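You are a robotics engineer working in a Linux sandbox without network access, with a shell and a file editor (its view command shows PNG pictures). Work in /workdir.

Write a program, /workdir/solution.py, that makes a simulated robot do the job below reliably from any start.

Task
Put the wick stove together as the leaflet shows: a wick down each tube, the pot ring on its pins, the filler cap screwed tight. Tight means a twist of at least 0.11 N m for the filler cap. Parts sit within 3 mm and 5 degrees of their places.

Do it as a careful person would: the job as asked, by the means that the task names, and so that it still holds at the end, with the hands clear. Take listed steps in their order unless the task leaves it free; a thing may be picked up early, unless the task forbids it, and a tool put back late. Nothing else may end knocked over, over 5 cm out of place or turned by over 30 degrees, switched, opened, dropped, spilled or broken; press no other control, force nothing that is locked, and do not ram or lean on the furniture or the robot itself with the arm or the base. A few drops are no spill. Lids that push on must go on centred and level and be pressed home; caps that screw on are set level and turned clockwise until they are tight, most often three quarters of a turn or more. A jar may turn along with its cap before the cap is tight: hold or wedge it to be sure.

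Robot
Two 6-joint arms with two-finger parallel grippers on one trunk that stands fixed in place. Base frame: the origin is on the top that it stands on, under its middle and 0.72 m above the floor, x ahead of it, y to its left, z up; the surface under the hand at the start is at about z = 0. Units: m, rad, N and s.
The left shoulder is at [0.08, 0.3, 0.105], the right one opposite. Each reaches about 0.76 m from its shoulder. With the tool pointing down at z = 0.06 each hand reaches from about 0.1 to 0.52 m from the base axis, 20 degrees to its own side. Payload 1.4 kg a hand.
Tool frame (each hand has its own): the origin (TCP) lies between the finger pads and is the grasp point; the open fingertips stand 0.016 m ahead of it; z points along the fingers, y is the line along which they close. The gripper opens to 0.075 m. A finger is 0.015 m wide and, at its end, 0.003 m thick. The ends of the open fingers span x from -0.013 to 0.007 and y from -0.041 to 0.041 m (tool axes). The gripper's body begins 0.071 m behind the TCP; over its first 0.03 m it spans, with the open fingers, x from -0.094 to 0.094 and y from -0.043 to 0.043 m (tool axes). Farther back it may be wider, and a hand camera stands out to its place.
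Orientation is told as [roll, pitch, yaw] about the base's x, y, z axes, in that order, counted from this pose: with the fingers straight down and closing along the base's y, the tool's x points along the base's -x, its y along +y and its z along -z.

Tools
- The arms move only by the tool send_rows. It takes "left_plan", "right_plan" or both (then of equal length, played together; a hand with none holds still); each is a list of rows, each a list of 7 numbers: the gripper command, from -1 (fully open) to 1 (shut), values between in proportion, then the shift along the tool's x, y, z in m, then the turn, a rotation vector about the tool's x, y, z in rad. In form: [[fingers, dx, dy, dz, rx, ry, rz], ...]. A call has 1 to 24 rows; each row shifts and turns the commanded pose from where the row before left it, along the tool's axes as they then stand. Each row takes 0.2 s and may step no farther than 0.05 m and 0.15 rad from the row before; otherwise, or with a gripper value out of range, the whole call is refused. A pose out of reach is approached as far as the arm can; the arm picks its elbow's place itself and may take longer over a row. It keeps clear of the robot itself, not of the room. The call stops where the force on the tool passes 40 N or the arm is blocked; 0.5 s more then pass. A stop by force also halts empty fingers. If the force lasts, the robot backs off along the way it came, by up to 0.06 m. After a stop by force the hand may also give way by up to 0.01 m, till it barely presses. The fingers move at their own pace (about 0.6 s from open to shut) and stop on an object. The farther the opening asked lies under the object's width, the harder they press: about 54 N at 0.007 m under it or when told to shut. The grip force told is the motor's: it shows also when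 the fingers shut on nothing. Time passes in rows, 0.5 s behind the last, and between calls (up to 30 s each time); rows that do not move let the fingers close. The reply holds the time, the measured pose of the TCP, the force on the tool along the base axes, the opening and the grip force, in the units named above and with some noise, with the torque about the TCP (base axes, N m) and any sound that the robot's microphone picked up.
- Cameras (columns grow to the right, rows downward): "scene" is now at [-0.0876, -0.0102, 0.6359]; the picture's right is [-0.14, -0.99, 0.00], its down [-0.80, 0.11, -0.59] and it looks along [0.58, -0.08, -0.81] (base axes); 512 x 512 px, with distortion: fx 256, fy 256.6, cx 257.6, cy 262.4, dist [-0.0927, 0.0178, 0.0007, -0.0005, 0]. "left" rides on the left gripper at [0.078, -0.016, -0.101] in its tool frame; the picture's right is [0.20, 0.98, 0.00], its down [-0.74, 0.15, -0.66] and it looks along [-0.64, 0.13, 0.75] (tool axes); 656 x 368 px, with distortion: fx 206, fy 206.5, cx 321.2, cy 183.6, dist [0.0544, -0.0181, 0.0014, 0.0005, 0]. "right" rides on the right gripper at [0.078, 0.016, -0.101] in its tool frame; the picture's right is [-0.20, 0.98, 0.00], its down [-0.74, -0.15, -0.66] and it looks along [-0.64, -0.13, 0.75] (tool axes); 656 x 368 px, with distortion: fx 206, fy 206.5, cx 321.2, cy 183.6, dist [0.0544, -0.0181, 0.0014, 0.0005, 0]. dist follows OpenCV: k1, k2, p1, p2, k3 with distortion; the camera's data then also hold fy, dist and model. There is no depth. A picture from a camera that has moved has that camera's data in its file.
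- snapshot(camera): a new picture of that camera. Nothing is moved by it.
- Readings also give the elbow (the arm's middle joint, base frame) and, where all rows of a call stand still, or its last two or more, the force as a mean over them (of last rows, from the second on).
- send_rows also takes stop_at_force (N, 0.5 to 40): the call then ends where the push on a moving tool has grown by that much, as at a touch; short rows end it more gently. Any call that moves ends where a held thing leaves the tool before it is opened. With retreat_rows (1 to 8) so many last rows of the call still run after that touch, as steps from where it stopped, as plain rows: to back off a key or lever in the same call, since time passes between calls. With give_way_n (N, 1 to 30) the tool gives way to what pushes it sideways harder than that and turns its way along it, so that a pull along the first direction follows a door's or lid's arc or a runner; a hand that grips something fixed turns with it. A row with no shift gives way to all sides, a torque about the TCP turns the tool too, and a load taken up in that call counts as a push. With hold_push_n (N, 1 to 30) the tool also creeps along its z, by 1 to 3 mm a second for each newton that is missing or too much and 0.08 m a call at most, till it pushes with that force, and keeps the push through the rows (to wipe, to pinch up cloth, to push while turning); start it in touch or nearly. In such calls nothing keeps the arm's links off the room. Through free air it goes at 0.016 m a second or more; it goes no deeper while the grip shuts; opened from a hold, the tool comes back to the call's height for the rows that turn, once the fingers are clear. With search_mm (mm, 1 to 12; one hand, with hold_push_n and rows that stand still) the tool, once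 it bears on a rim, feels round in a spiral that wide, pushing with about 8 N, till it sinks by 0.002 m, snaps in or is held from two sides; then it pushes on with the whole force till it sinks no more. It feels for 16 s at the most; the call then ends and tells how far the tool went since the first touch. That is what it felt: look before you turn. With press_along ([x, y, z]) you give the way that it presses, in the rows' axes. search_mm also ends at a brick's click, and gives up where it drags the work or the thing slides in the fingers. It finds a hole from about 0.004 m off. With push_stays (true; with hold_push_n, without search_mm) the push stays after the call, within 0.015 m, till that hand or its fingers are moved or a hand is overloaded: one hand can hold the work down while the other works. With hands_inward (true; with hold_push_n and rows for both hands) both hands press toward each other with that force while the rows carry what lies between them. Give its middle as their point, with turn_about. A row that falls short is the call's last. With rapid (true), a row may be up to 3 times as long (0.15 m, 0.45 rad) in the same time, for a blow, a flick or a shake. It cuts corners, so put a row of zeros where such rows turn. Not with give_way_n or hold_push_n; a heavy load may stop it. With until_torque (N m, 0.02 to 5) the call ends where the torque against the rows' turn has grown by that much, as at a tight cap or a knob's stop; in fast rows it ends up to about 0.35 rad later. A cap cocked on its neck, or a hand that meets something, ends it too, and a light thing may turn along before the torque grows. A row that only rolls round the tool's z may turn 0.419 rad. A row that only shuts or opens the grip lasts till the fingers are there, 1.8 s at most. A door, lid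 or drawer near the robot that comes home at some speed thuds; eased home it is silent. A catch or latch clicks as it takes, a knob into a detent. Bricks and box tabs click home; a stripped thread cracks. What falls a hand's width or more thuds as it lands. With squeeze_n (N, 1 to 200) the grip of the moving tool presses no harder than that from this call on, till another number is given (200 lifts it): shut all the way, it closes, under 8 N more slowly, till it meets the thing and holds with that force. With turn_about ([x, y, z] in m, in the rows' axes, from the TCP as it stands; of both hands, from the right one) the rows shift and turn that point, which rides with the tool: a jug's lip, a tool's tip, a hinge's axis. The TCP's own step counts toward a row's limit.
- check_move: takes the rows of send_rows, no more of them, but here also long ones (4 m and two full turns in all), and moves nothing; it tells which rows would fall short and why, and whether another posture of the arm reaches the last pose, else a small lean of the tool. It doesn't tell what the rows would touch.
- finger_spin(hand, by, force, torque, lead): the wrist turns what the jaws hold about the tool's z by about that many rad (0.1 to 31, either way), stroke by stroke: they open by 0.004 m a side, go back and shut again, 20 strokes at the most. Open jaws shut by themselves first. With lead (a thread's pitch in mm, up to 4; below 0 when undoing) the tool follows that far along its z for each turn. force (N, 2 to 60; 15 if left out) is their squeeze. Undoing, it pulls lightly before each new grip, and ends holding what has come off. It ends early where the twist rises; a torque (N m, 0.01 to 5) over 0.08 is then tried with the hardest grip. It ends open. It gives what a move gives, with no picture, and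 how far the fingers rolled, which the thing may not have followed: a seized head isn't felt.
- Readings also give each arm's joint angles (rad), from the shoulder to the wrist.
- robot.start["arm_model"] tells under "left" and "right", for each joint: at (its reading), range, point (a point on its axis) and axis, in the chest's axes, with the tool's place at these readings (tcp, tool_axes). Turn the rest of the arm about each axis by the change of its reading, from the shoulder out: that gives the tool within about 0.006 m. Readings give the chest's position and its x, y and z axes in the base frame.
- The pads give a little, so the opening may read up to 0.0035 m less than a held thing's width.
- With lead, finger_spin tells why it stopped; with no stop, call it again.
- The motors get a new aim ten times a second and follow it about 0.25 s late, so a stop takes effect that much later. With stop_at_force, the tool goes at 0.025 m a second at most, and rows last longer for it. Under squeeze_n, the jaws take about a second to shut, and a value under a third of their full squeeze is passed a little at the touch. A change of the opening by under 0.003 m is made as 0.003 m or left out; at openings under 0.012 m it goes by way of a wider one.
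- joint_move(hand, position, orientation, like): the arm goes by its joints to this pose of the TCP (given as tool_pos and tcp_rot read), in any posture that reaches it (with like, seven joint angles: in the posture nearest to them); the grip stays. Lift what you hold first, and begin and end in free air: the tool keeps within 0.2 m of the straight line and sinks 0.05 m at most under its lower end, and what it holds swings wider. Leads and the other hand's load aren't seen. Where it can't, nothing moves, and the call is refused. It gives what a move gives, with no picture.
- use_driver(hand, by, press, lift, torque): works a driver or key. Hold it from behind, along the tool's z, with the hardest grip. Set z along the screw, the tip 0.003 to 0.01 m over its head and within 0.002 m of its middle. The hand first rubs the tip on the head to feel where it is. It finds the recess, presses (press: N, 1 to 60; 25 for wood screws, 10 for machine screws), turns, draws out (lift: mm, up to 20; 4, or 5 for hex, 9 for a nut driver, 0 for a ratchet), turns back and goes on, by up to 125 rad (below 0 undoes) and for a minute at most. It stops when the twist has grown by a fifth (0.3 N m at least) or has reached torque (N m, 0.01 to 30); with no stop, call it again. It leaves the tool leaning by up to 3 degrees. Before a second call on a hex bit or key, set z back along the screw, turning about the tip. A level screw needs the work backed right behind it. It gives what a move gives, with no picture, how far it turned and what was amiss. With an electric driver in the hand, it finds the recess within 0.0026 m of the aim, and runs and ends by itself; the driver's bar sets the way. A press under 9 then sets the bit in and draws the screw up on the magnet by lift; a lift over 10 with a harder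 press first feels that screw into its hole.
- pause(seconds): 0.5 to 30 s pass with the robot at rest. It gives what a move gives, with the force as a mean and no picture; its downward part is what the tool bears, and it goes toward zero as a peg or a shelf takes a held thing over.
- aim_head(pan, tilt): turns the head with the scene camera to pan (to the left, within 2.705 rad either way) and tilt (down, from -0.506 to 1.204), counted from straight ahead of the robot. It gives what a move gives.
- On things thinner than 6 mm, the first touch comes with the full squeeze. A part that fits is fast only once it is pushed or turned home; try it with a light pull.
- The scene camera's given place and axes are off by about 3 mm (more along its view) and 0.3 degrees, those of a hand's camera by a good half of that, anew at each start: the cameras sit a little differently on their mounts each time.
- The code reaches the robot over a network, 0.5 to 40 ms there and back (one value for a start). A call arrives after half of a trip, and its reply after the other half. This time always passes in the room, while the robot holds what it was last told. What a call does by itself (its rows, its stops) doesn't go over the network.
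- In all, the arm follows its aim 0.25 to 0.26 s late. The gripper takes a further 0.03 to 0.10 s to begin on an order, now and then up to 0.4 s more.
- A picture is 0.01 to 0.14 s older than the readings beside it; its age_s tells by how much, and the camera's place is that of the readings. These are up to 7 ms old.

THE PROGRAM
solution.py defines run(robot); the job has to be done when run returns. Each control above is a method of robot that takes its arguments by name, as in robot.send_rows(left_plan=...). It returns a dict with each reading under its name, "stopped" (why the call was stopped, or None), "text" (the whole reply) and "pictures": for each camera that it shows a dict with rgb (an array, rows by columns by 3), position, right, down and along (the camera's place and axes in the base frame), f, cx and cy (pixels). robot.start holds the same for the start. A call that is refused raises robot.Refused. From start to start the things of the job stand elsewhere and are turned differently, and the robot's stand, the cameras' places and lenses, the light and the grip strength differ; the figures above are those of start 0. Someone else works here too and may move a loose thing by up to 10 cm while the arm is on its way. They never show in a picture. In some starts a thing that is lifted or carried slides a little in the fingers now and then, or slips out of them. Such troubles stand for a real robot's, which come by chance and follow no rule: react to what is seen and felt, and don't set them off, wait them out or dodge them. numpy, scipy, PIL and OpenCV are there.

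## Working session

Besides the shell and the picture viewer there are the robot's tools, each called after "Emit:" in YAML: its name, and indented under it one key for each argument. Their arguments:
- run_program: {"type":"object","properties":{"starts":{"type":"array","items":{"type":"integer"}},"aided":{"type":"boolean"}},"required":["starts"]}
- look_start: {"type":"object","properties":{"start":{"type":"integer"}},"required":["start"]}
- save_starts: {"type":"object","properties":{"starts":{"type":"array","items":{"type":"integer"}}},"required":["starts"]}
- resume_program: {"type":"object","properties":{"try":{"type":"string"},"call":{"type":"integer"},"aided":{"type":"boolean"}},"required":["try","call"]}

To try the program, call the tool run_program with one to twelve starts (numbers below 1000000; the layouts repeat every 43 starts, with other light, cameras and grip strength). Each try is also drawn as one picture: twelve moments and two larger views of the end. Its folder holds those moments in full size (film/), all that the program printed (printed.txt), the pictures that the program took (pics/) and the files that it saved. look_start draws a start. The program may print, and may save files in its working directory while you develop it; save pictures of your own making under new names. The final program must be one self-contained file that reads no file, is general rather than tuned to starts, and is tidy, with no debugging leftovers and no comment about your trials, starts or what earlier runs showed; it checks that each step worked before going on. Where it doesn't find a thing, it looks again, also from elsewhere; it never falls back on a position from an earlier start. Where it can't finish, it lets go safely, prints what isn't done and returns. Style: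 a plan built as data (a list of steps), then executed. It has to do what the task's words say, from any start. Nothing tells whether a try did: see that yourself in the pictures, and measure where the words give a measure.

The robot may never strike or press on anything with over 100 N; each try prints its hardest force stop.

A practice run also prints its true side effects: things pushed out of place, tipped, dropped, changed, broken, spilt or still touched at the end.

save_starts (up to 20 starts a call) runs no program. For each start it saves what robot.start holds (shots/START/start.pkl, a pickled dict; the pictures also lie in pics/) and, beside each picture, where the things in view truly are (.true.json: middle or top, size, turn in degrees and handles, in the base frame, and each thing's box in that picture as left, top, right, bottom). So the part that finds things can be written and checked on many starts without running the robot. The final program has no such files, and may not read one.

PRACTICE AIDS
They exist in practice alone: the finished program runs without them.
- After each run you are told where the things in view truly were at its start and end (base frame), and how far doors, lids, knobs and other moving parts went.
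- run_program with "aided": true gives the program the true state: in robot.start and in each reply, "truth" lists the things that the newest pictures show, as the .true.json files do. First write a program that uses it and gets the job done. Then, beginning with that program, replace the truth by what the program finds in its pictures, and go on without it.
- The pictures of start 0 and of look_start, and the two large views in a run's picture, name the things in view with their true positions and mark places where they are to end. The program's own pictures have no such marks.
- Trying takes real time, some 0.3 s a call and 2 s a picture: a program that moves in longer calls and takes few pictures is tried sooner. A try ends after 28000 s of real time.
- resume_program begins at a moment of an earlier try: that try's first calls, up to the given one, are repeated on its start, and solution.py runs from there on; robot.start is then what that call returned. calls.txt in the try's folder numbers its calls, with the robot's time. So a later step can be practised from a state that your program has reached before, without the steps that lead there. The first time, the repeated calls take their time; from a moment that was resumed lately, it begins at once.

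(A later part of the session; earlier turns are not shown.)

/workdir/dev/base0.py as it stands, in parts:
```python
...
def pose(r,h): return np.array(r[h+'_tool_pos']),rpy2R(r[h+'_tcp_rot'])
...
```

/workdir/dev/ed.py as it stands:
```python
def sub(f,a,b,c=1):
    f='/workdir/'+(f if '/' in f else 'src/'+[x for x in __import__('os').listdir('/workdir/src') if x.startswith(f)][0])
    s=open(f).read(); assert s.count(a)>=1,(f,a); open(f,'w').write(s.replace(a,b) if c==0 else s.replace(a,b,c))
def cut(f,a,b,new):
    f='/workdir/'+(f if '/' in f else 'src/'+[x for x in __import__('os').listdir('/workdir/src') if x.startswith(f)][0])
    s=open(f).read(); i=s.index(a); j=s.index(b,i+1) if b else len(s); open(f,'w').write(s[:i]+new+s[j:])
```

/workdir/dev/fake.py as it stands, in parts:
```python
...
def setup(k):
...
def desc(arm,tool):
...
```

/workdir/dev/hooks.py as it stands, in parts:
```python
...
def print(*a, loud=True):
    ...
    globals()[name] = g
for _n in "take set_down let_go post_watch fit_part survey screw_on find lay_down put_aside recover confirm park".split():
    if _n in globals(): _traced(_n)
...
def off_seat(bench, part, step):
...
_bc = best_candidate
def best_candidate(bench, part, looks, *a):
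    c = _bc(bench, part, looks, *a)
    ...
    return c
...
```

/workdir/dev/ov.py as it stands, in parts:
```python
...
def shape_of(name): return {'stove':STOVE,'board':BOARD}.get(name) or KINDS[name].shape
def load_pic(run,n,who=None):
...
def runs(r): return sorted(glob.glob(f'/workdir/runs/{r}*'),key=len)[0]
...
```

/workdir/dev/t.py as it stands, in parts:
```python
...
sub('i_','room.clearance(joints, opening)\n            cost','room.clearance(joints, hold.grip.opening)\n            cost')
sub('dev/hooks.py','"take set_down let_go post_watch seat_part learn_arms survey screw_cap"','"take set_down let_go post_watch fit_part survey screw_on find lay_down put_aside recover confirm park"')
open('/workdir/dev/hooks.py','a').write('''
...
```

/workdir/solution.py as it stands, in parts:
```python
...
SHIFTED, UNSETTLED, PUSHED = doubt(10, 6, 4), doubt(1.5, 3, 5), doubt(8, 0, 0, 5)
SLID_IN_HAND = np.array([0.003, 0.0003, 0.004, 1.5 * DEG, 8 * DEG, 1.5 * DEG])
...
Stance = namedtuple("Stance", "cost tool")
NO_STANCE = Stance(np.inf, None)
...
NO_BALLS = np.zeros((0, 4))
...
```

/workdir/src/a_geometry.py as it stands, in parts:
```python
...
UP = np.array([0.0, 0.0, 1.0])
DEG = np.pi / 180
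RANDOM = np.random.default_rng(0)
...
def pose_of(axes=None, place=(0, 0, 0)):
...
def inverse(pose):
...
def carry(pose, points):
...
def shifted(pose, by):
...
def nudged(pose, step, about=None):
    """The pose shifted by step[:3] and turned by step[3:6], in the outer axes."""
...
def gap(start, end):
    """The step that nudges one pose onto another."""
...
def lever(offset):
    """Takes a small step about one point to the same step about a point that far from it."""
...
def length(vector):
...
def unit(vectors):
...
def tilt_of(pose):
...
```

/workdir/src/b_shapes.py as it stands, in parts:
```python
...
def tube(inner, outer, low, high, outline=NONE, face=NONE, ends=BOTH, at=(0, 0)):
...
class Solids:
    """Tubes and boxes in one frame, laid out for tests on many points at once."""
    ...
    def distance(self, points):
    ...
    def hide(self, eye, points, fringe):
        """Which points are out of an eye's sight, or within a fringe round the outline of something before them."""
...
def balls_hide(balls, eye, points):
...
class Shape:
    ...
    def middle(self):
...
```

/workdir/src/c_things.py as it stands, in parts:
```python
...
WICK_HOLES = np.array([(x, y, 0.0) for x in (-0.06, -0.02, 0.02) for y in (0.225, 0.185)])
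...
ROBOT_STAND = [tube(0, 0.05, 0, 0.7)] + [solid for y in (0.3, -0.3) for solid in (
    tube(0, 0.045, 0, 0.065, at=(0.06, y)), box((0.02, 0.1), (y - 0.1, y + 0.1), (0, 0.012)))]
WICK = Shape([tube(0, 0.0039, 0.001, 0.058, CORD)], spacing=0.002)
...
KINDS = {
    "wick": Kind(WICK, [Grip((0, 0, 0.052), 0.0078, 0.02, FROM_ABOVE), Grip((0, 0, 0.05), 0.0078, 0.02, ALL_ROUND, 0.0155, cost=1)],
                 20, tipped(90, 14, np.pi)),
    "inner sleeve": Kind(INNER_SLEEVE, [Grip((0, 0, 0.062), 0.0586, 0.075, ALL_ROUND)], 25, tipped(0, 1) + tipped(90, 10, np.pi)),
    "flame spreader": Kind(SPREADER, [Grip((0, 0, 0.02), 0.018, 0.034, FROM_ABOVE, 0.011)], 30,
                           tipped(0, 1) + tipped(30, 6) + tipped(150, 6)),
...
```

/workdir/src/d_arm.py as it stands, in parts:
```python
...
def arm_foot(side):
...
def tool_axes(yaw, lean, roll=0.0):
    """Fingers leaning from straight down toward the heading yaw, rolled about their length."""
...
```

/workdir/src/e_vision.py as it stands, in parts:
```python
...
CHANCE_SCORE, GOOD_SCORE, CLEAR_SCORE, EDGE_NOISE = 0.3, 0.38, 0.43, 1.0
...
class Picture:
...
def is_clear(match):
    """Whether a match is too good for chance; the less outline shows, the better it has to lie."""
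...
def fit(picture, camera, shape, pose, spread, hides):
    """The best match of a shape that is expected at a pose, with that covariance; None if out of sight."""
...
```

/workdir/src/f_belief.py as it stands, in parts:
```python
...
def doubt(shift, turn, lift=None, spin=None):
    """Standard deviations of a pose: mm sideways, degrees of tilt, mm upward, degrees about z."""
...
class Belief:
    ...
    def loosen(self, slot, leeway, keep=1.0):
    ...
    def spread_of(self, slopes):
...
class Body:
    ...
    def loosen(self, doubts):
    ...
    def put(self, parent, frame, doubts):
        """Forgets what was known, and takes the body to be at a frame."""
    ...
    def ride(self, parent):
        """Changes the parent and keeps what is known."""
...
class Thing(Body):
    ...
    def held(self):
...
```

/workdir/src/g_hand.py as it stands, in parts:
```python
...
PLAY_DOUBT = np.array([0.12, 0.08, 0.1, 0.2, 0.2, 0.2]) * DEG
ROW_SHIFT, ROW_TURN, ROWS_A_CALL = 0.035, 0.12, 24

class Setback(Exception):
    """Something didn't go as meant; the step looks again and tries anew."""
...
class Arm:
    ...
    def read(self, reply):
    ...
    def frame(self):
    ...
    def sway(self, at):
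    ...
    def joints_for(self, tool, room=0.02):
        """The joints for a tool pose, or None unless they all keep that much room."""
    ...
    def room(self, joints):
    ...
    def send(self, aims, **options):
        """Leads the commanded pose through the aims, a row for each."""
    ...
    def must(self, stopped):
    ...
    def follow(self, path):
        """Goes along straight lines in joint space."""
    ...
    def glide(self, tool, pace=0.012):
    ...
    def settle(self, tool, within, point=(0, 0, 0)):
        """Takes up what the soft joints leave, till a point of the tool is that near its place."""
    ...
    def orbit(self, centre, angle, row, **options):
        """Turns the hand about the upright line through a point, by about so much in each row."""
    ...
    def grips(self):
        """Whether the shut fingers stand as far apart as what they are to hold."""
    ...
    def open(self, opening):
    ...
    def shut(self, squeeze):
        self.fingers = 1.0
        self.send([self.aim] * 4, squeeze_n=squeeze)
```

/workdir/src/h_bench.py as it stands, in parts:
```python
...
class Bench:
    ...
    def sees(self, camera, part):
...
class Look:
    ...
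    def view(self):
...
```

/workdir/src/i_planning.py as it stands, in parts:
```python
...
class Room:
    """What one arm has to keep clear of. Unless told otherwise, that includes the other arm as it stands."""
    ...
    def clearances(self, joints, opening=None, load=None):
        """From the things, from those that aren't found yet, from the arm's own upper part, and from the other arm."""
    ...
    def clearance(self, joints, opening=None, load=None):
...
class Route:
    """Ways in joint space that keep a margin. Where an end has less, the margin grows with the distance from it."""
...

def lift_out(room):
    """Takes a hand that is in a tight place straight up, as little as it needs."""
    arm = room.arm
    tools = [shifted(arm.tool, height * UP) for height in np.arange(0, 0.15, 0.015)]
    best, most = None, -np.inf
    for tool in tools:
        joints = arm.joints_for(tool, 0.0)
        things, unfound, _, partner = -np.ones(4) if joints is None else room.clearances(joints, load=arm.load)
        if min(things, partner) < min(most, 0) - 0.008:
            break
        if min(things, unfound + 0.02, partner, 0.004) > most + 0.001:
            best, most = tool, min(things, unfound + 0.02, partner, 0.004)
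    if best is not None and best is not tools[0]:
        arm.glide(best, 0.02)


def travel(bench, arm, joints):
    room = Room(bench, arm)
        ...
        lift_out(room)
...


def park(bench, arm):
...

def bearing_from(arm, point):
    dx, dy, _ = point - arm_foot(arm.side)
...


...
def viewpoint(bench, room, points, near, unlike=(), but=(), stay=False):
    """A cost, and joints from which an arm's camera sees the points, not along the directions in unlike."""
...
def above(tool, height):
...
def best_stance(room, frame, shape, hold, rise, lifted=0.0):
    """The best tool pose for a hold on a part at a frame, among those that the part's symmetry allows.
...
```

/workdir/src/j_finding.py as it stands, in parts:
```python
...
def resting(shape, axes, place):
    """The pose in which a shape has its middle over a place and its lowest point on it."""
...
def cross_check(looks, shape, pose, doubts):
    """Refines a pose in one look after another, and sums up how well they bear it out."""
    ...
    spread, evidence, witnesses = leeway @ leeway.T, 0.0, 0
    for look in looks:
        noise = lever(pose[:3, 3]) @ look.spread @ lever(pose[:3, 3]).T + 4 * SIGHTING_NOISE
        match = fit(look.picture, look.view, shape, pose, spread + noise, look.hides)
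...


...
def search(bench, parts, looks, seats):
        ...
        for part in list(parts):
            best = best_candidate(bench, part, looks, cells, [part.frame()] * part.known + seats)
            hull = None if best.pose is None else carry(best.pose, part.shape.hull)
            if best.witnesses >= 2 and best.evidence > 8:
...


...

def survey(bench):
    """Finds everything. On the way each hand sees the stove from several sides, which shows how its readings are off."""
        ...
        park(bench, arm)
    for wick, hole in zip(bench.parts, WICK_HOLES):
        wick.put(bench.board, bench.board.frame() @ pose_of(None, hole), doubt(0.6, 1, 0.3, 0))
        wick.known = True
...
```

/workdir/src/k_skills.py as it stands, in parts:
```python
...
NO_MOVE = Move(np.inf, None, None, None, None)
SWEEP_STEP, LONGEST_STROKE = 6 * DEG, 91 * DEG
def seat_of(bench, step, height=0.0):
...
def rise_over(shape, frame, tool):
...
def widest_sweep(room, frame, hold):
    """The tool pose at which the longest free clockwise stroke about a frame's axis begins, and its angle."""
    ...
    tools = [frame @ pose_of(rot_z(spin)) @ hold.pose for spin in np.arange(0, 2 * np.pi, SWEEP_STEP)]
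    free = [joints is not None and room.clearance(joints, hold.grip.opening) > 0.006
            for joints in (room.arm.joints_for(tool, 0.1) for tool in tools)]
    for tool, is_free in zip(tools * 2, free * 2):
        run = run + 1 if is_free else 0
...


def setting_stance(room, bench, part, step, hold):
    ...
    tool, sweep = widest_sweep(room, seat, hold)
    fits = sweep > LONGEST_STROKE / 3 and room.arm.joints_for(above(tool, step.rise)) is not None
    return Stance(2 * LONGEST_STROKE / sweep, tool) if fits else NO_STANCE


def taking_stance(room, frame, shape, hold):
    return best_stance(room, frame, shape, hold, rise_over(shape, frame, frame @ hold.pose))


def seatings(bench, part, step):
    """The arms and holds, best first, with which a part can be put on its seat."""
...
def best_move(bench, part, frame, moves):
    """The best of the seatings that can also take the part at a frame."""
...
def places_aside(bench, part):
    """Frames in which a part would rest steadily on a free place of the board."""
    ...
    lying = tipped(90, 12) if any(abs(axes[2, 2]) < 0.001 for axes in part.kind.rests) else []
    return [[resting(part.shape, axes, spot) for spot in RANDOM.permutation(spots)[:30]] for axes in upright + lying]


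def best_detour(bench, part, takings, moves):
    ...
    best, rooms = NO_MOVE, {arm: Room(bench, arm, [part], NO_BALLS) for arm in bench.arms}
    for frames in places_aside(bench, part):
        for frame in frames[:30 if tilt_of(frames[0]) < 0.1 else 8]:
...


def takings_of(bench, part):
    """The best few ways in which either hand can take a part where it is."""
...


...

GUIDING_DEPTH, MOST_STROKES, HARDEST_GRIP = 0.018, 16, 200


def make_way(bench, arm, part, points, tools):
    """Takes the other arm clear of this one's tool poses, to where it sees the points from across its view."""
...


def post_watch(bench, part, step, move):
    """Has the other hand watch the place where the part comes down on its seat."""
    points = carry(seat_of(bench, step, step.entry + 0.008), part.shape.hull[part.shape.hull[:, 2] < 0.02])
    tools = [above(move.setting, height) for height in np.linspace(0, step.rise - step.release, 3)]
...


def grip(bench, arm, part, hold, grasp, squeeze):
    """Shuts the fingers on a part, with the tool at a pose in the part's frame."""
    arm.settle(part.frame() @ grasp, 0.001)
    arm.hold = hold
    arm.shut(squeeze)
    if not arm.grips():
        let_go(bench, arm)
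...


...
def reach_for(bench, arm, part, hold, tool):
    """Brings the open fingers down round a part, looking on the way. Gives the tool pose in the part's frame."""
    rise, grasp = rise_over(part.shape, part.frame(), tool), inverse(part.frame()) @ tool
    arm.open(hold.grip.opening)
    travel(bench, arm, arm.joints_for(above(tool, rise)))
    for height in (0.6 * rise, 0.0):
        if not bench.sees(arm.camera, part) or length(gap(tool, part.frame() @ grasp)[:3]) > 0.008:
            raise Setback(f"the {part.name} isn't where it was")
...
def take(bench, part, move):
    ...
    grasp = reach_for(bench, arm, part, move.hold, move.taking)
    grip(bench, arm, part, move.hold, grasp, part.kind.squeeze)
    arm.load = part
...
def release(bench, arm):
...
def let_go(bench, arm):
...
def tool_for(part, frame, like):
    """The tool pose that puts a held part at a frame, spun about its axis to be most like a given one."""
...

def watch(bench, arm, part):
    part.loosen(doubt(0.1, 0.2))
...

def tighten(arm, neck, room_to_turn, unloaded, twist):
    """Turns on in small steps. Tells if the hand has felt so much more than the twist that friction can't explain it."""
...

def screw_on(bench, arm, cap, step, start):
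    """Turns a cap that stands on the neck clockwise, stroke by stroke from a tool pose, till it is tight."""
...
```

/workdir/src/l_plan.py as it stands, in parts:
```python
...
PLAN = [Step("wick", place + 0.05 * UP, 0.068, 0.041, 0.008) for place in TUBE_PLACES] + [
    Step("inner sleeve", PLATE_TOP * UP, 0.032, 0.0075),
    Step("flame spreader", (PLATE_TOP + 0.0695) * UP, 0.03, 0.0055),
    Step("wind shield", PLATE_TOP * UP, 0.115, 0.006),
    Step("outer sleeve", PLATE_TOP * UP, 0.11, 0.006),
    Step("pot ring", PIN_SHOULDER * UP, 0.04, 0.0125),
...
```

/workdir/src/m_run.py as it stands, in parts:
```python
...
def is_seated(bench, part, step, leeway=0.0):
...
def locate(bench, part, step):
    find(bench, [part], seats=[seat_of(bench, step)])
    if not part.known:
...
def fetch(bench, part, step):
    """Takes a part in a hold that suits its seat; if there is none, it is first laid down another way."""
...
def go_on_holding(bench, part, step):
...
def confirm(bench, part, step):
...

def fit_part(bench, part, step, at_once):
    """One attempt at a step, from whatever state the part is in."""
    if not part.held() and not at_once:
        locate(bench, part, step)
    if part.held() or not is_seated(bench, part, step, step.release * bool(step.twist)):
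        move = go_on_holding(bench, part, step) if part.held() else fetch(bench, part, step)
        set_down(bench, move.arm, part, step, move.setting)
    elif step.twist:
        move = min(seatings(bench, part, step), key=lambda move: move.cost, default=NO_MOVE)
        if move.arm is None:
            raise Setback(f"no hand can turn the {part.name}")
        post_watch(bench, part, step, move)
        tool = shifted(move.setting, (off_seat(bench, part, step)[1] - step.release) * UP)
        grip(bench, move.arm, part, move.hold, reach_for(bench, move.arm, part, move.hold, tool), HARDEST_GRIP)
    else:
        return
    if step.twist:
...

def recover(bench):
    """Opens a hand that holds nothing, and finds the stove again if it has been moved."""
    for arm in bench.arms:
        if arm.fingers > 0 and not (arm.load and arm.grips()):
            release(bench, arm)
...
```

```bash
cd /workdir/dev; cat > e3.py <<'E'
from ed import *
cut('i_','def lift_out','def travel','''def lift_out(room):
    """Takes a hand that is in a tight place, or low among things not yet found, straight up as far as that helps."""
    arm, way = room.arm, []
    for height in np.arange(0, 0.15, 0.015):
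        joints = arm.joints_for(shifted(arm.tool, height * UP), 0.0)
        if joints is None or (way and way[-1][0] < min(way[0][0], 0) - 0.006):
            break
        things, unfound, _, partner = np.minimum(room.clearances(joints, load=arm.load), 0.004)
        way.append((min(things, partner), unfound, -height))
    height = -max(way, default=(0, 0, 0))[2]
    if height:
        arm.glide(shifted(arm.tool, height * UP), 0.02)


''')
# ---- watch
cut('k_','def make_way','def grip(','''def post_watch(bench, part, step, move, unlike=()):
    """Takes the other hand clear of a move, to where it sees the part come down on its seat from across the first one's view."""
    arm, seat, hull = move.arm, seat_of(bench, step), part.shape.hull
    tools = [above(move.setting, height) for height in np.linspace(0, step.rise - step.release, 3)]
    tools += [above(move.taking, height) for height in (0, 0.05) if move.taking is not None]
    balls = np.vstack([arm.balls()] + [arm.balls(joints) for joints in map(arm.joints_for, tools) if joints is not None])
    column = tube(0, np.linalg.norm(hull[:, :2], axis=1).max() + 0.005, 0, step.rise + hull[:, 2].max())
    points = carry(shifted(seat, (step.entry + 0.008) * UP), hull[hull[:, 2] < 0.02])
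    own_view = points.mean(axis=0) - (move.setting @ arm.camera.pose)[:3, 3]
    _, joints = viewpoint(bench, Room(bench, arm.partner, (), balls, [(seat, [column])]), points, 0.16 + part.shape.size / 2,
                          [own_view, -own_view, *unlike], [part], stay=not unlike)
    travel(bench, arm.partner, joints)


''')
sub('k_','''        if not bench.sees(arm.camera, part) or length(''','''        if bench.sees(arm.camera, part) is False or length(''')
cut('k_','def watch(','def tighten','''def blur_of(bench, part):
    """How uncertain it is where over the stove a part's origin lies."""
    origin = part.frame()[:3, 3]
    return np.sqrt(np.linalg.eigvalsh(bench.belief.spread_of(part.sway(origin) - bench.stove.sway(origin))[:2, :2])[-1])


def watch(bench, part, step, move):
    """Looks at a held part with both hands. The free one goes on to other places till the part's pose is certain."""
    arm, rays = move.arm, []
    part.loosen(doubt(0.1, 0.2))
    seen = arm.grips() and any([bench.sees(hand.camera, part) for hand in (arm, arm.partner)])
    while arm.grips() and len(rays) < 3 and not (seen and blur_of(bench, part) < MOST_BLUR):
        rays.append(part.middle() - arm.partner.camera.frame()[:3, 3])
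        post_watch(bench, part, step, move, rays)
        seen = any([seen] + [bench.sees(hand.camera, part) for hand in (arm.partner, arm)])
    if not seen:
        raise Setback(f"the {part.name} isn't to be seen in the hand")


def set_down(bench, part, step, move):
    """Lowers a held part into its seat, lining it up by both hands' cameras."""
    arm, move = move.arm, move._replace(taking=None)

    def tool_at_height(height):
        return tool_for(part, seat_of(bench, step, height), move.setting)

    def line_up():
        for _ in range(4):
            watch(bench, part, step, move)
            if off_seat(bench, part, step)[0] < 0.001:
                return
            arm.settle(tool_at_height(step.entry + 0.004), 0.0006, part.pose[:3, 3])

    def goes_in():
        for height in ([step.entry - 0.012] if step.entry > GUIDING_DEPTH else []) + [step.release]:
            arm.glide(tool_at_height(height or -0.002), 0.005)
            if 0.001 < off_seat(bench, part, step)[1] - height < 0.007:
                arm.glide(tool_at_height(height or -0.002), 0.005)
            if off_seat(bench, part, step)[1] > height + 0.003:
                return off_seat(bench, part, step)[1] < step.entry - GUIDING_DEPTH
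        return True

    travel(bench, arm, arm.joints_for(tool_at_height(step.rise)))
    part.loosen(0.1 * SLID_IN_HAND)
    heights = [height for height in (step.entry + 0.06, step.entry + 0.025) if height < step.rise - 0.015]
    for height in heights + [step.entry + 0.009, step.entry + 0.004]:
        watch(bench, part, step, move)
        arm.glide(tool_at_height(height), 0.008)
    for _ in range(3):
        line_up()
        free = arm.aim
        if goes_in():
            return
        arm.send([shifted(free, 0.003 * UP)] * 3)
        part.loosen(SLID_IN_HAND)
    raise Setback(f"the {part.name} doesn't go into its seat")


''')
cut('k_','def screw_on',None,'''def stroke(bench, arm, step, sweep):
    """Turns the gripped cap clockwise with a light push. Tells how far it went, and whether a twist ended it."""
    begin = arm.tool
    arm.glide(shifted(arm.tool, -0.003 * UP))
    stopped = arm.orbit(seat_of(bench, step)[:3, 3], -sweep, 4.5 * DEG, until_torque=1.4 * step.twist)
    return -gap(begin, arm.tool)[5], bool(stopped)


def free_sweep(bench, arm, cap, step):
    return widest_sweep(Room(bench, arm, [cap]), seat_of(bench, step, step.release), arm.hold)[1]


def start_thread(bench, arm, cap, step):
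    park(bench, arm.partner)
    done, stopped = stroke(bench, arm, step, free_sweep(bench, arm, cap, step))
    if stopped:
        arm.orbit(seat_of(bench, step)[:3, 3], done + 0.1, 4.5 * DEG)
        raise Setback("the cap is cocked on its thread")


def sight_on_thread(bench, arm, cap, step):
    height = np.clip(off_seat(bench, cap, step)[1], 0, step.release)
    cap.put(bench.stove, seat_of(bench, step, height), doubt(0.5, 1, 1, 0))
    if bench.sees(arm.camera, cap) is False:
        raise Setback("the cap isn't on its neck")


def screw_tight(bench, cap, step):
    """Turns a cap that stands on its thread clockwise, stroke by stroke, till it is tight."""
    move = min(seatings(bench, cap, step), key=lambda move: move.cost, default=NO_MOVE)
    if move.arm is None:
        raise Setback("no hand can turn the cap")
    arm, grasp = move.arm, inverse(seat_of(bench, step, step.release)) @ move.setting
    park(bench, arm.partner)
    sight_on_thread(bench, arm, cap, step)
    reach_for(bench, arm, cap, move.hold, cap.frame() @ grasp)
    sweep = free_sweep(bench, arm, cap, step)
    for _ in range(int(MOST_TURNING / sweep)):
        unloaded, neck = arm.twist, seat_of(bench, step)[:3, 3]
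        grip(bench, arm, cap, grasp, HARDEST_GRIP)
        begin = arm.tool
        done, stopped = stroke(bench, arm, step, sweep)
        if stopped and tighten(arm, neck, sweep - done, unloaded, step.twist):
            return let_go(bench, arm)
        release(bench, arm)
        arm.must(arm.orbit(neck, -gap(begin, arm.tool)[5], 6 * DEG))
        sight_on_thread(bench, arm, cap, step)
    raise Setback("the cap doesn't get tight")
''')
sub('k_','GUIDING_DEPTH, MOST_STROKES, HARDEST_GRIP = 0.018, 16, 200','GUIDING_DEPTH, MOST_BLUR, MOST_TURNING, HARDEST_GRIP = 0.018, 0.0016, 8 * np.pi, 200')
sub('k_','def grip(bench, arm, part, hold, grasp, squeeze):','def grip(bench, arm, part, grasp, squeeze):')
sub('k_','''    arm.hold = hold
    arm.shut(squeeze)''','''    arm.shut(squeeze)''')
sub('k_','''    arm.open(hold.grip.opening)
    travel(bench, arm, arm.joints_for(above(tool, rise)))''','''    arm.hold = hold
    arm.open(hold.grip.opening)
    travel(bench, arm, arm.joints_for(above(tool, rise)))''')
sub('k_','grip(bench, arm, part, move.hold, grasp, part.kind.squeeze)','grip(bench, arm, part, grasp, part.kind.squeeze)')
sub('k_','''    return [[resting(part.shape, axes, spot) for spot in RANDOM.permutation(spots)[:30]] for axes in upright + lying]
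''','''    return [resting(part.shape, axes, spot) for rests, count in ((upright, 30), (lying, 8))
            for axes in rests for spot in RANDOM.permutation(spots)[:count]]
''')
cut('k_','    for frames in places_aside','def takings_of','''    for frame in places_aside(bench, part):
        stances = [(move, best_stance(rooms[move.arm], shifted(frame, 0.001 * UP), part.shape, move.hold, 0.05)) for move in takings]
        move, stance = min(stances, key=lambda pair: pair[0].cost + pair[1].cost, default=(NO_MOVE, NO_STANCE))
        cost = move.cost + stance.cost + 0.3 * tilt_of(frame)
        if cost + 1.5 < best.cost:
            cost += min(best_move(bench, part, frame, moves).cost, 20)
            if cost < best.cost:
                best = move._replace(cost=cost, setting=stance.tool)
    return best


''')
cut('m_','def fit_part','def recover','''def fit_part(bench, part, step, at_once):
    """One attempt at a step, from whatever state the part is in."""
    if not part.held() and not at_once:
        locate(bench, part, step)
    if part.held() or not is_seated(bench, part, step, step.release * bool(step.twist)):
        move = go_on_holding(bench, part, step) if part.held() else fetch(bench, part, step)
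        set_down(bench, part, step, move)
        if step.twist:
            start_thread(bench, move.arm, part, step)
        let_go(bench, move.arm)
    if step.twist:
        screw_tight(bench, part, step)
    confirm(bench, part, step)


''')
sub('m_','if arm.fingers > 0 and not','if arm.fingers == SHUT and not')
sub('g_','ROW_SHIFT, ROW_TURN, ROWS_A_CALL = 0.035, 0.12, 24','ROW_SHIFT, ROW_TURN, ROWS_A_CALL, SHUT = 0.035, 0.12, 24, 1.0')
sub('g_','self.fingers = 1.0','self.fingers = SHUT')
# ---- search: fixed places first
cut('j_','def best_candidate','    for look in looks:\n        if part not','''def best_candidate(bench, part, looks, cells, seats):
    """Where the looks best show a part: in one of its seats, where it last was, or resting on something."""
    shape, solids, leads = part.shape, bench.solids([part]), []
    found = [cross_check(looks[::-1], shape, pose, doubt(2, 3)) for pose in [part.frame()] * part.known + seats]
    borne_out = [candidate for candidate in found[part.known:] if candidate.witnesses >= (1 if len(looks) < 3 else 2)]
    if borne_out:
        return max(borne_out, key=lambda candidate: candidate.evidence)
''')
sub('j_','[part.frame()] * part.known + seats)\n            hull','seats)\n            hull')
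sub('j_','''def survey(bench):''','''def hole_of(bench, wick):
    return bench.board.frame() @ pose_of(None, WICK_HOLES[bench.parts.index(wick)])


def survey(bench):''')
sub('j_','''    for wick, hole in zip(bench.parts, WICK_HOLES):
        wick.put(bench.board, bench.board.frame() @ pose_of(None, hole), doubt(0.6, 1, 0.3, 0))''','''    for wick in bench.parts[:len(WICK_HOLES)]:
        wick.put(bench.board, hole_of(bench, wick), doubt(0.6, 1, 0.3, 0))''')
sub('m_','seats=[seat_of(bench, step)])','seats=[seat_of(bench, step)] + ([hole_of(bench, part)] if part.shape is WICK else []))')
sub('dev/hooks.py','take set_down let_go post_watch fit_part survey screw_on find','take set_down let_go post_watch fit_part survey screw_tight start_thread find')
E
python3 e3.py; cat fake.py
```

```text
from lib import *
SHN={'waxed wick':'wick'}
def truth_frame(o,shape,lying_far=True):
    c=np.array(o['centre']); t=o['tilt']*DEG
    if o['name']=='pot ring': return pose_of(rot_z((o['yaw']+90)*DEG),c-[0,0.009,0.012])
    out=np.array([np.sign(c[0]-0.33),0,0.]); ax=rot(np.cross(UP,out)*t)
    return pose_of(ax,c-ax@shape.middle)
class Fake:
    def __init__(s,k):
        s.start=pickle.load(open(f'shots/{k}/start.pkl','rb')); s.r=dict(s.start); s.n=0; s.rows=0
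        s.truth=json.load(open(f'shots/{k}/pics/000_scene.true.json'))['things']
        for c in SIDES: s.truth+=[o for o in json.load(open(f'shots/{k}/pics/000_{c}.true.json'))['things'] if o['name'] not in [t['name'] for t in s.truth]]
        s.T={h:pose_of(Rotation.from_euler('xyz',s.start[h+'_tcp_rot']).as_matrix()@TOOL_DOWN,s.start[h+'_tool_pos']) for h in SIDES}
    def send_rows(s,left_plan=None,right_plan=None,**k):
        h='left' if left_plan else 'right'; s.n+=1
        for r in left_plan or right_plan:
            assert length(r[1:4])<=0.05 and length(r[4:])<=0.15,r
            s.T[h]=s.T[h]@pose_of(rot(r[4:]),r[1:4]); s.rows+=1
        T=s.T[h]; q=joints_for(h,T); s.r[h+'_tool_pos']=T[:3,3]; s.r[h+'_tcp_rot']=Rotation.from_matrix(T[:3,:3]@TOOL_DOWN).as_euler('xyz'); s.r[h+'_joint angles']=np.insert(q,2,0)
        s.r[h+'_gripper_width']=(1-r[0])/2*0.075 if r[0]<1 else s.width; s.r['stopped']=None; return dict(s.r)
def setup(k):
    robot=Fake(k); bench=Bench(robot); T={o['name']:o for o in robot.truth}
    c=np.array(T['stove tank']['centre'])+[0,0.021,0]; c[2]=0.015
    bench.stove.put(None,pose_of(None,c),doubt(1,0)); bench.board.put(None,pose_of(None,c-STOVE_ON_BOARD),doubt(1,0)); bench.stove.known=bench.board.known=True
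    for i,p in enumerate(bench.parts):
        p.known=True
        if p.name=='wick': p.put(bench.board,bench.board.frame()@pose_of(None,WICK_HOLES[i]),doubt(1,0))
        elif p.name in T: p.put(None,truth_frame(T[p.name],p.shape),doubt(1,0))
        else: p.put(None,pose_of(None,[0.25,-0.3-0.06*(p.name=='filler cap'),0.015]),doubt(1,0))
    return robot,bench
def desc(arm,tool):
    z=tool[:3,2]; return f"lean {np.arccos(-z[2])/DEG:.0f} q {arm.joints_for(tool).round(2)}"
if __name__=='__main__':
  for k in map(int,sys.argv[1:]):
    robot,bench=setup(k); used=set()
    for step in PLAN:
        part=next(p for p in bench.parts if p.name==step.name and p not in used); used.add(part); t=time.time()
        m=best_move(bench,part,step)
        if m.arm:
            room=Room(bench,m.arm,[part],NO_BALLS); cl=lambda tool,hs:[round(room.clearance(m.arm.joints_for(above(tool,h)),m.hold.grip.opening)*1000) for h in hs]
            print(k,step.name,f'{m.cost:.2f}',m.arm.side,'| take',desc(m.arm,m.taking),cl(m.taking,(0,0.045)),'| set',desc(m.arm,m.setting),cl(m.setting,np.linspace(0,step.rise-step.release,3)),f'{time.time()-t:.1f}s')
        else: print(k,step.name,'NONE',part.frame()[:3,3],part.frame()[:3,2],f'{time.time()-t:.1f}s')
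        part.put(bench.stove,bench.stove.frame()@step.seat,doubt(1,1))
```

```bash
cd /workdir/dev; python3 - <<'E'
from ed import *
cut('k_','    free = [joints is not None and room','    for tool, is_free','''    free = [all(joints is not None and room.clearance(joints, hold.grip.opening) > 0.005
                for joints in (room.arm.joints_for(above(tool, height), 0.1) for height in (0, 0.05))) for tool in tools]
''')
cut('k_','    fits = sweep > LONGEST','\n\ndef taking_stance','''    return Stance(2 * LONGEST_STROKE / sweep, tool) if sweep > LONGEST_STROKE / 4 else NO_STANCE
''')
s=open('fake.py').read()
s=s[:s.index("if __name__")]+'''if __name__=='__main__':
  for k in map(int,sys.argv[1:]):
    robot,bench=setup(k); bench.searching=False; used=set()
    for step in PLAN:
        part=next(p for p in bench.parts if p.name==step.name and p not in used); used.add(part); t=time.time()
        moves=seatings(bench,part,step); m=best_move(bench,part,part.frame(),moves)
        if step.twist: print('   sweeps',[(x.arm.side[0],round(np.arctan2(x.hold.pose[0,2],-x.hold.pose[2,2])/DEG),round(x.cost,1)) for x in moves[:12]])
        if m.arm:
            room=Room(bench,m.arm,[part],NO_BALLS); cl=lambda tool,hs:[round(room.clearance(m.arm.joints_for(above(tool,h)),m.hold.grip.opening)*1000) for h in hs]
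            t1=time.time(); r0=robot.rows; arm=m.arm; note=''
            try:
                post_watch(bench,part,step,m); arm.hold=m.hold; arm.open(m.hold.grip.opening)
                rise=rise_over(part.shape,part.frame(),m.taking); travel(bench,arm,arm.joints_for(above(m.taking,rise))); arm.glide(m.taking); arm.load=part; part.ride(arm); arm.glide(above(arm.tool,rise))
                travel(bench,arm,arm.joints_for(above(m.setting,step.rise-step.release))); arm.glide(m.setting); let_go(bench,arm)
            except Setback as e: note=str(e); arm.load=None
            if note or len(sys.argv)<4: print(k,step.name,f'{m.cost:.2f}',m.arm.side,'| take',desc(m.arm,m.taking)[:8],'| set',desc(m.arm,m.setting)[:8],f'{t1-t:.1f}s route {time.time()-t1:.1f}s rows {robot.rows-r0}',note)
        else: print(k,step.name,'NONE',part.frame()[:3,3],part.frame()[:3,2],f'{time.time()-t:.1f}s')
        part.put(bench.stove,seat_of(bench,step),doubt(1,1))
'''
s=s.replace("s.r['stopped']=None;","s.r['stopped']=None; s.r['text']='';")
open('fake.py','w').write(s)
E
cd /workdir; python3 dev/fake.py 5 16
```

```text
5 wick 3.15 left | take lean 30  | set lean 30  0.7s route 1.2s rows 63 
5 wick 3.01 left | take lean 20  | set lean 20  0.6s route 1.4s rows 65 
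5 wick 2.77 left | take lean 30  | set lean 30  0.7s route 1.1s rows 66 
5 wick 3.41 left | take lean 30  | set lean 30  0.7s route 0.9s rows 77 
5 wick 2.91 left | take lean 30  | set lean 30  0.7s route 1.0s rows 78 
5 wick 2.83 left | take lean 30  | set lean 30  0.6s route 1.0s rows 79 
5 inner sleeve 1.68 left | take lean 30  | set lean 30  0.3s route 0.7s rows 69 
5 flame spreader 2.12 right | take lean 30  | set lean 30  0.2s route 0.9s rows 76 
5 wind shield 2.13 left | take lean 40  | set lean 40  0.2s route 0.8s rows 77 
5 outer sleeve 3.20 right | take lean 50  | set lean 50  0.3s route 7.5s rows 72 the right arm has no free way
5 pot ring 2.32 right | take lean 30  | set lean 30  0.0s route 2.4s rows 121 
   sweeps [('r', 50, np.float64(2.3)), ('r', 40, np.float64(2.3)), ('r', 60, np.float64(2.4)), ('r', 50, np.float64(3.3)), ('r', 60, np.float64(3.4)), ('r', 40, np.float64(3.7)), ('r', -20, np.float64(6.4)), ('r', -20, np.float64(6.4)), ('r', -40, np.float64(6.6)), ('r', -40, np.float64(7.6)), ('r', 30, np.float64(7.7)), ('r', -60, np.float64(8.3))]
5 filler cap 3.97 right | take lean 50  | set lean 50  0.9s route 2.2s rows 91 
16 wick 3.11 left | take lean 30  | set lean 30  0.7s route 1.2s rows 70 
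16 wick 3.01 left | take lean 20  | set lean 20  0.7s route 1.6s rows 86 
16 wick 2.75 left | take lean 30  | set lean 30  0.8s route 1.2s rows 95 
16 wick 3.41 left | take lean 30  | set lean 30  0.8s route 1.1s rows 99 
16 wick 2.91 left | take lean 30  | set lean 30  0.7s route 1.1s rows 88 
16 wick 2.78 left | take lean 30  | set lean 30  0.7s route 1.1s rows 72 
16 inner sleeve 1.63 left | take lean 30  | set lean 30  0.3s route 0.9s rows 63 
16 flame spreader 2.15 right | take lean 30  | set lean 30  0.2s route 0.7s rows 75 
16 wind shield 2.14 left | take lean 40  | set lean 40  0.2s route 0.8s rows 90 
16 outer sleeve 3.10 left | take lean 50  | set lean 50  0.3s route 0.9s rows 79 
16 pot ring 2.32 right | take lean 30  | set lean 30  0.0s route 0.7s rows 91 
   sweeps [('r', 50, np.float64(2.3)), ('r', 40, np.float64(2.3)), ('r', 60, np.float64(2.4)), ('r', 50, np.float64(3.3)), ('r', 60, np.float64(3.4)), ('r', 40, np.float64(3.7)), ('r', -20, np.float64(6.4)), ('r', -20, np.float64(6.4)), ('r', -40, np.float64(6.6)), ('r', -40, np.float64(7.6)), ('r', 30, np.float64(7.7)), ('r', -60, np.float64(8.3))]
16 filler cap 7.97 right | take lean 19  | set lean 20  0.8s route 2.2s rows 81 
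```

```bash
cd /workdir/dev; python3 - <<'E'
from ed import *
sub('k_','Stance(2 * LONGEST_STROKE / sweep, tool)','Stance(LONGEST_STROKE / sweep, tool)')
cut('i_','def travel','def bearing_from','''def travel(bench, arm, joints, may_clear_way=True):
    """Takes an arm to a posture. If there is no way, the other arm is parked first."""
    if joints is None:
        raise Setback(f"the {arm.side} arm has no place to go to")
    if length(joints - arm.joints) < 0.005:
        return
    room = Room(bench, arm)
    lift_out(room)
    for growth in (0.25, 0.05) if room.clearance(joints, load=arm.load) > -0.003 else ():
        corners = Route(room, joints, growth).corners()
        if corners:
            return arm.follow(corners)
    if not may_clear_way or arm.partner.load:
        raise Setback(f"the {arm.side} arm has no free way")
    park(bench, arm.partner, False)
    travel(bench, arm, joints, False)


def park(bench, arm, may_clear_way=True):
    travel(bench, arm, arm.joints_for(pose_of(tool_axes(0, 0.45), arm_foot(arm.side) + [0.29, 0, 0.115])), may_clear_way)


''')
sub('k_','''    part.loosen(0.1 * SLID_IN_HAND)
    heights''','''    post_watch(bench, part, step, move)
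    part.loosen(0.1 * SLID_IN_HAND)
    heights''')
E
cd /workdir; python3 dev/fake.py 5 12 3 7 8 9 10 11 13 14 15 17 | grep -v sweeps
```

```text
(no output)
```

```bash
cd /workdir/dev; cat > replay.py <<'E'
from ov import *
from collections import Counter,defaultdict
def hides_new(l,pinch):
    eye=l['cam'][:3,3]; b=l['balls']; b=b[np.linalg.norm(b[:,:3]-eye,axis=1)>b[:,3]+0.015]+[0,0,0,0.0015]
    S=Solids([(f,shape_of(n).solids) for n,f in l['all'] if not (n==l['name'] and np.abs(f-l['frame']).max()<1e-9)]+[(np.eye(4),ROBOT_STAND[1:])])
    return lambda P:S.hide(eye,P,0.0015)|balls_hide(b,eye,P)|(np.linalg.norm(P-pinch,axis=1)<0.012)
stats=defaultdict(Counter); bad=[]
for r in sys.argv[1:]:
    run=runs(r); L=pickle.load(open(run+'/log.pkl','rb'))
    for l in L:
        if l['name'] in('stove','board') or l['who']=='scene' or not l['truth']: continue
        sh=shape_of(l['name']); f=l['frame']; m=carry(f,sh.middle); fr=dict(l['all'])
        os_=[o for o in l['truth'] if l['name'] in o['name']]; tank=[o for o in l['truth'] if o['name']=='stove tank']
        if not os_ or not tank or l['name']=='pot ring': continue
        o=min(os_,key=lambda o:length(m-o['centre'])); off=carry(fr['stove'],[0,-0.021,0.096])-tank[0]['centre']
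        if length(m-o['centre']-off)>0.0028 or abs(tilt_of(f)/DEG-o['tilt'])>2.5: continue
        b=l['balls']; d=sh.body.distance(carry(inverse(f),b[:,:3]))-b[:,3]; k=d.argmin(); held=d[k]<0.001
        own=('left' if k<len(b)//2 else 'right')==l['who']
        cat=(l['name'],'held own' if held and own else 'held other' if held else 'seated' if length((m-fr['stove'][:3,3])[:2])<0.135 and m[2]>0.07 else 'loose')
        pinch=carry(f,KINDS[l['name']].grips[0].point) if held and l['name']=='wick' else np.ones(3)*9
        pic=Picture(load_pic(run,l['n'])); H=hides_new(l,pinch)
        lee=lever(-f[:3,:3]@sh.middle); base=lee*doubt(1.2,1.2); sp=base@base.T
        start=nudged(f,base@RANDOM.normal(size=6)*0.6)
        match=fit(pic,l['cam'],sh,start,sp,H)
        if match is None or match.extent<LEAST_EXTENT: stats[cat]['none']+=1; continue
        if cat[1]!='held other':
            if held:
                axes=l['cam'][:3,:3]; x=unit(np.cross(axes[:,0],UP)); ow=lever(f[:3,3]-(pinch if pinch[0]<9 else m))@np.c_[np.r_[x*0.003,0,0,0],np.r_[UP*0.004,0,0,0],np.r_[0,0,0,axes[:,0]*8*DEG]]
            else: ow=lee*(UNSETTLED if cat[1]=='seated' or l['name']=='wick' else SHIFTED)
            moved=fit(pic,l['cam'],sh,start,sp+ow@ow.T,H)
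            if is_clear(moved) and moved.score>match.score+0.08 and moved.evidence>match.evidence+2: match=moved; stats[cat]['slack']+=1
        dist=length(carry(match.pose,sh.middle)-m)
        res='false' if match.score<GOOD_SCORE else 'jump' if dist>0.0035 else 'ok'
        stats[cat][res]+=1
        if res=='jump' or (res=='false' and cat[1]!='held other'): bad.append(f"{r} {l['n']} {cat} {res} {match.score:.2f}/{match.extent:.0f} {dist*1000:.1f}")
for c in sorted(stats): print(c,dict(stats[c]))
print("\n".join(bad[:40]))
E
time python3 replay.py 021_start12 021_start5 022_start5 022_start0 022_start1 022_start16 022_start27 022_start6
```

```text
('filler cap', 'held other') {'ok': 4, 'none': 4}
('filler cap', 'held own') {'ok': 14}
('filler cap', 'loose') {'ok': 6}
('filler cap', 'seated') {'ok': 39}
('flame spreader', 'held other') {'ok': 23}
('flame spreader', 'held own') {'ok': 26}
('flame spreader', 'loose') {'ok': 10}
('flame spreader', 'seated') {'ok': 9}
('inner sleeve', 'held other') {'ok': 18, 'false': 1}
('inner sleeve', 'held own') {'ok': 21, 'jump': 2, 'false': 5}
('inner sleeve', 'loose') {'ok': 15, 'slack': 1}
('inner sleeve', 'seated') {'ok': 8, 'slack': 1, 'false': 1}
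('outer sleeve', 'held other') {'ok': 27, 'false': 1}
('outer sleeve', 'held own') {'ok': 26, 'jump': 1, 'false': 2}
('outer sleeve', 'loose') {'ok': 10}
('outer sleeve', 'seated') {'ok': 10}
('wick', 'held other') {'ok': 129, 'none': 11, 'jump': 1, 'false': 6}
('wick', 'held own') {'ok': 183, 'false': 1}
('wick', 'loose') {'ok': 83}
('wick', 'seated') {'ok': 65, 'none': 13, 'jump': 1, 'false': 1}
('wind shield', 'held other') {'ok': 21, 'none': 4, 'false': 2}
('wind shield', 'held own') {'ok': 30}
('wind shield', 'loose') {'ok': 10}
('wind shield', 'seated') {'ok': 10}
022_start5 59 ('wick', 'seated') jump 0.41/12 3.9
022_start5 322 ('outer sleeve', 'held own') jump 0.66/119 3.5
022_start0 196 ('wick', 'seated') false 0.31/17 2.7
022_start0 272 ('inner sleeve', 'held own') jump 0.56/66 4.0
022_start1 173 ('wick', 'held other') jump 0.39/38 5.5
022_start1 245 ('inner sleeve', 'held own') false 0.38/148 2.2
022_start1 271 ('inner sleeve', 'held own') false 0.37/120 0.6
022_start16 135 ('wick', 'held own') false 0.19/35 2.2
022_start16 231 ('inner sleeve', 'held own') false 0.36/127 1.2
022_start16 234 ('inner sleeve', 'held own') false 0.36/127 0.9
022_start16 239 ('inner sleeve', 'seated') false 0.36/136 0.8
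022_start16 347 ('outer sleeve', 'held own') false 0.37/164 1.1
022_start16 350 ('outer sleeve', 'held own') false 0.38/161 0.3
022_start27 282 ('inner sleeve', 'held own') false 0.34/150 2.6
022_start27 311 ('inner sleeve', 'held own') jump 0.39/124 3.6
real	1m5.719s
user	2m5.874s
sys	0m0.859s
```

```bash
cd /workdir/dev; RAW=1 C=4 O=380 S=190 python3 ov.py 022_start16 sleeve 231 239 347 350; cp ../view/a.png ../view/b.png; RAW=1 C=4 O=380 S=190 python3 ov.py 022_start27 sleeve 282 311;
```

```text
(no output)
```

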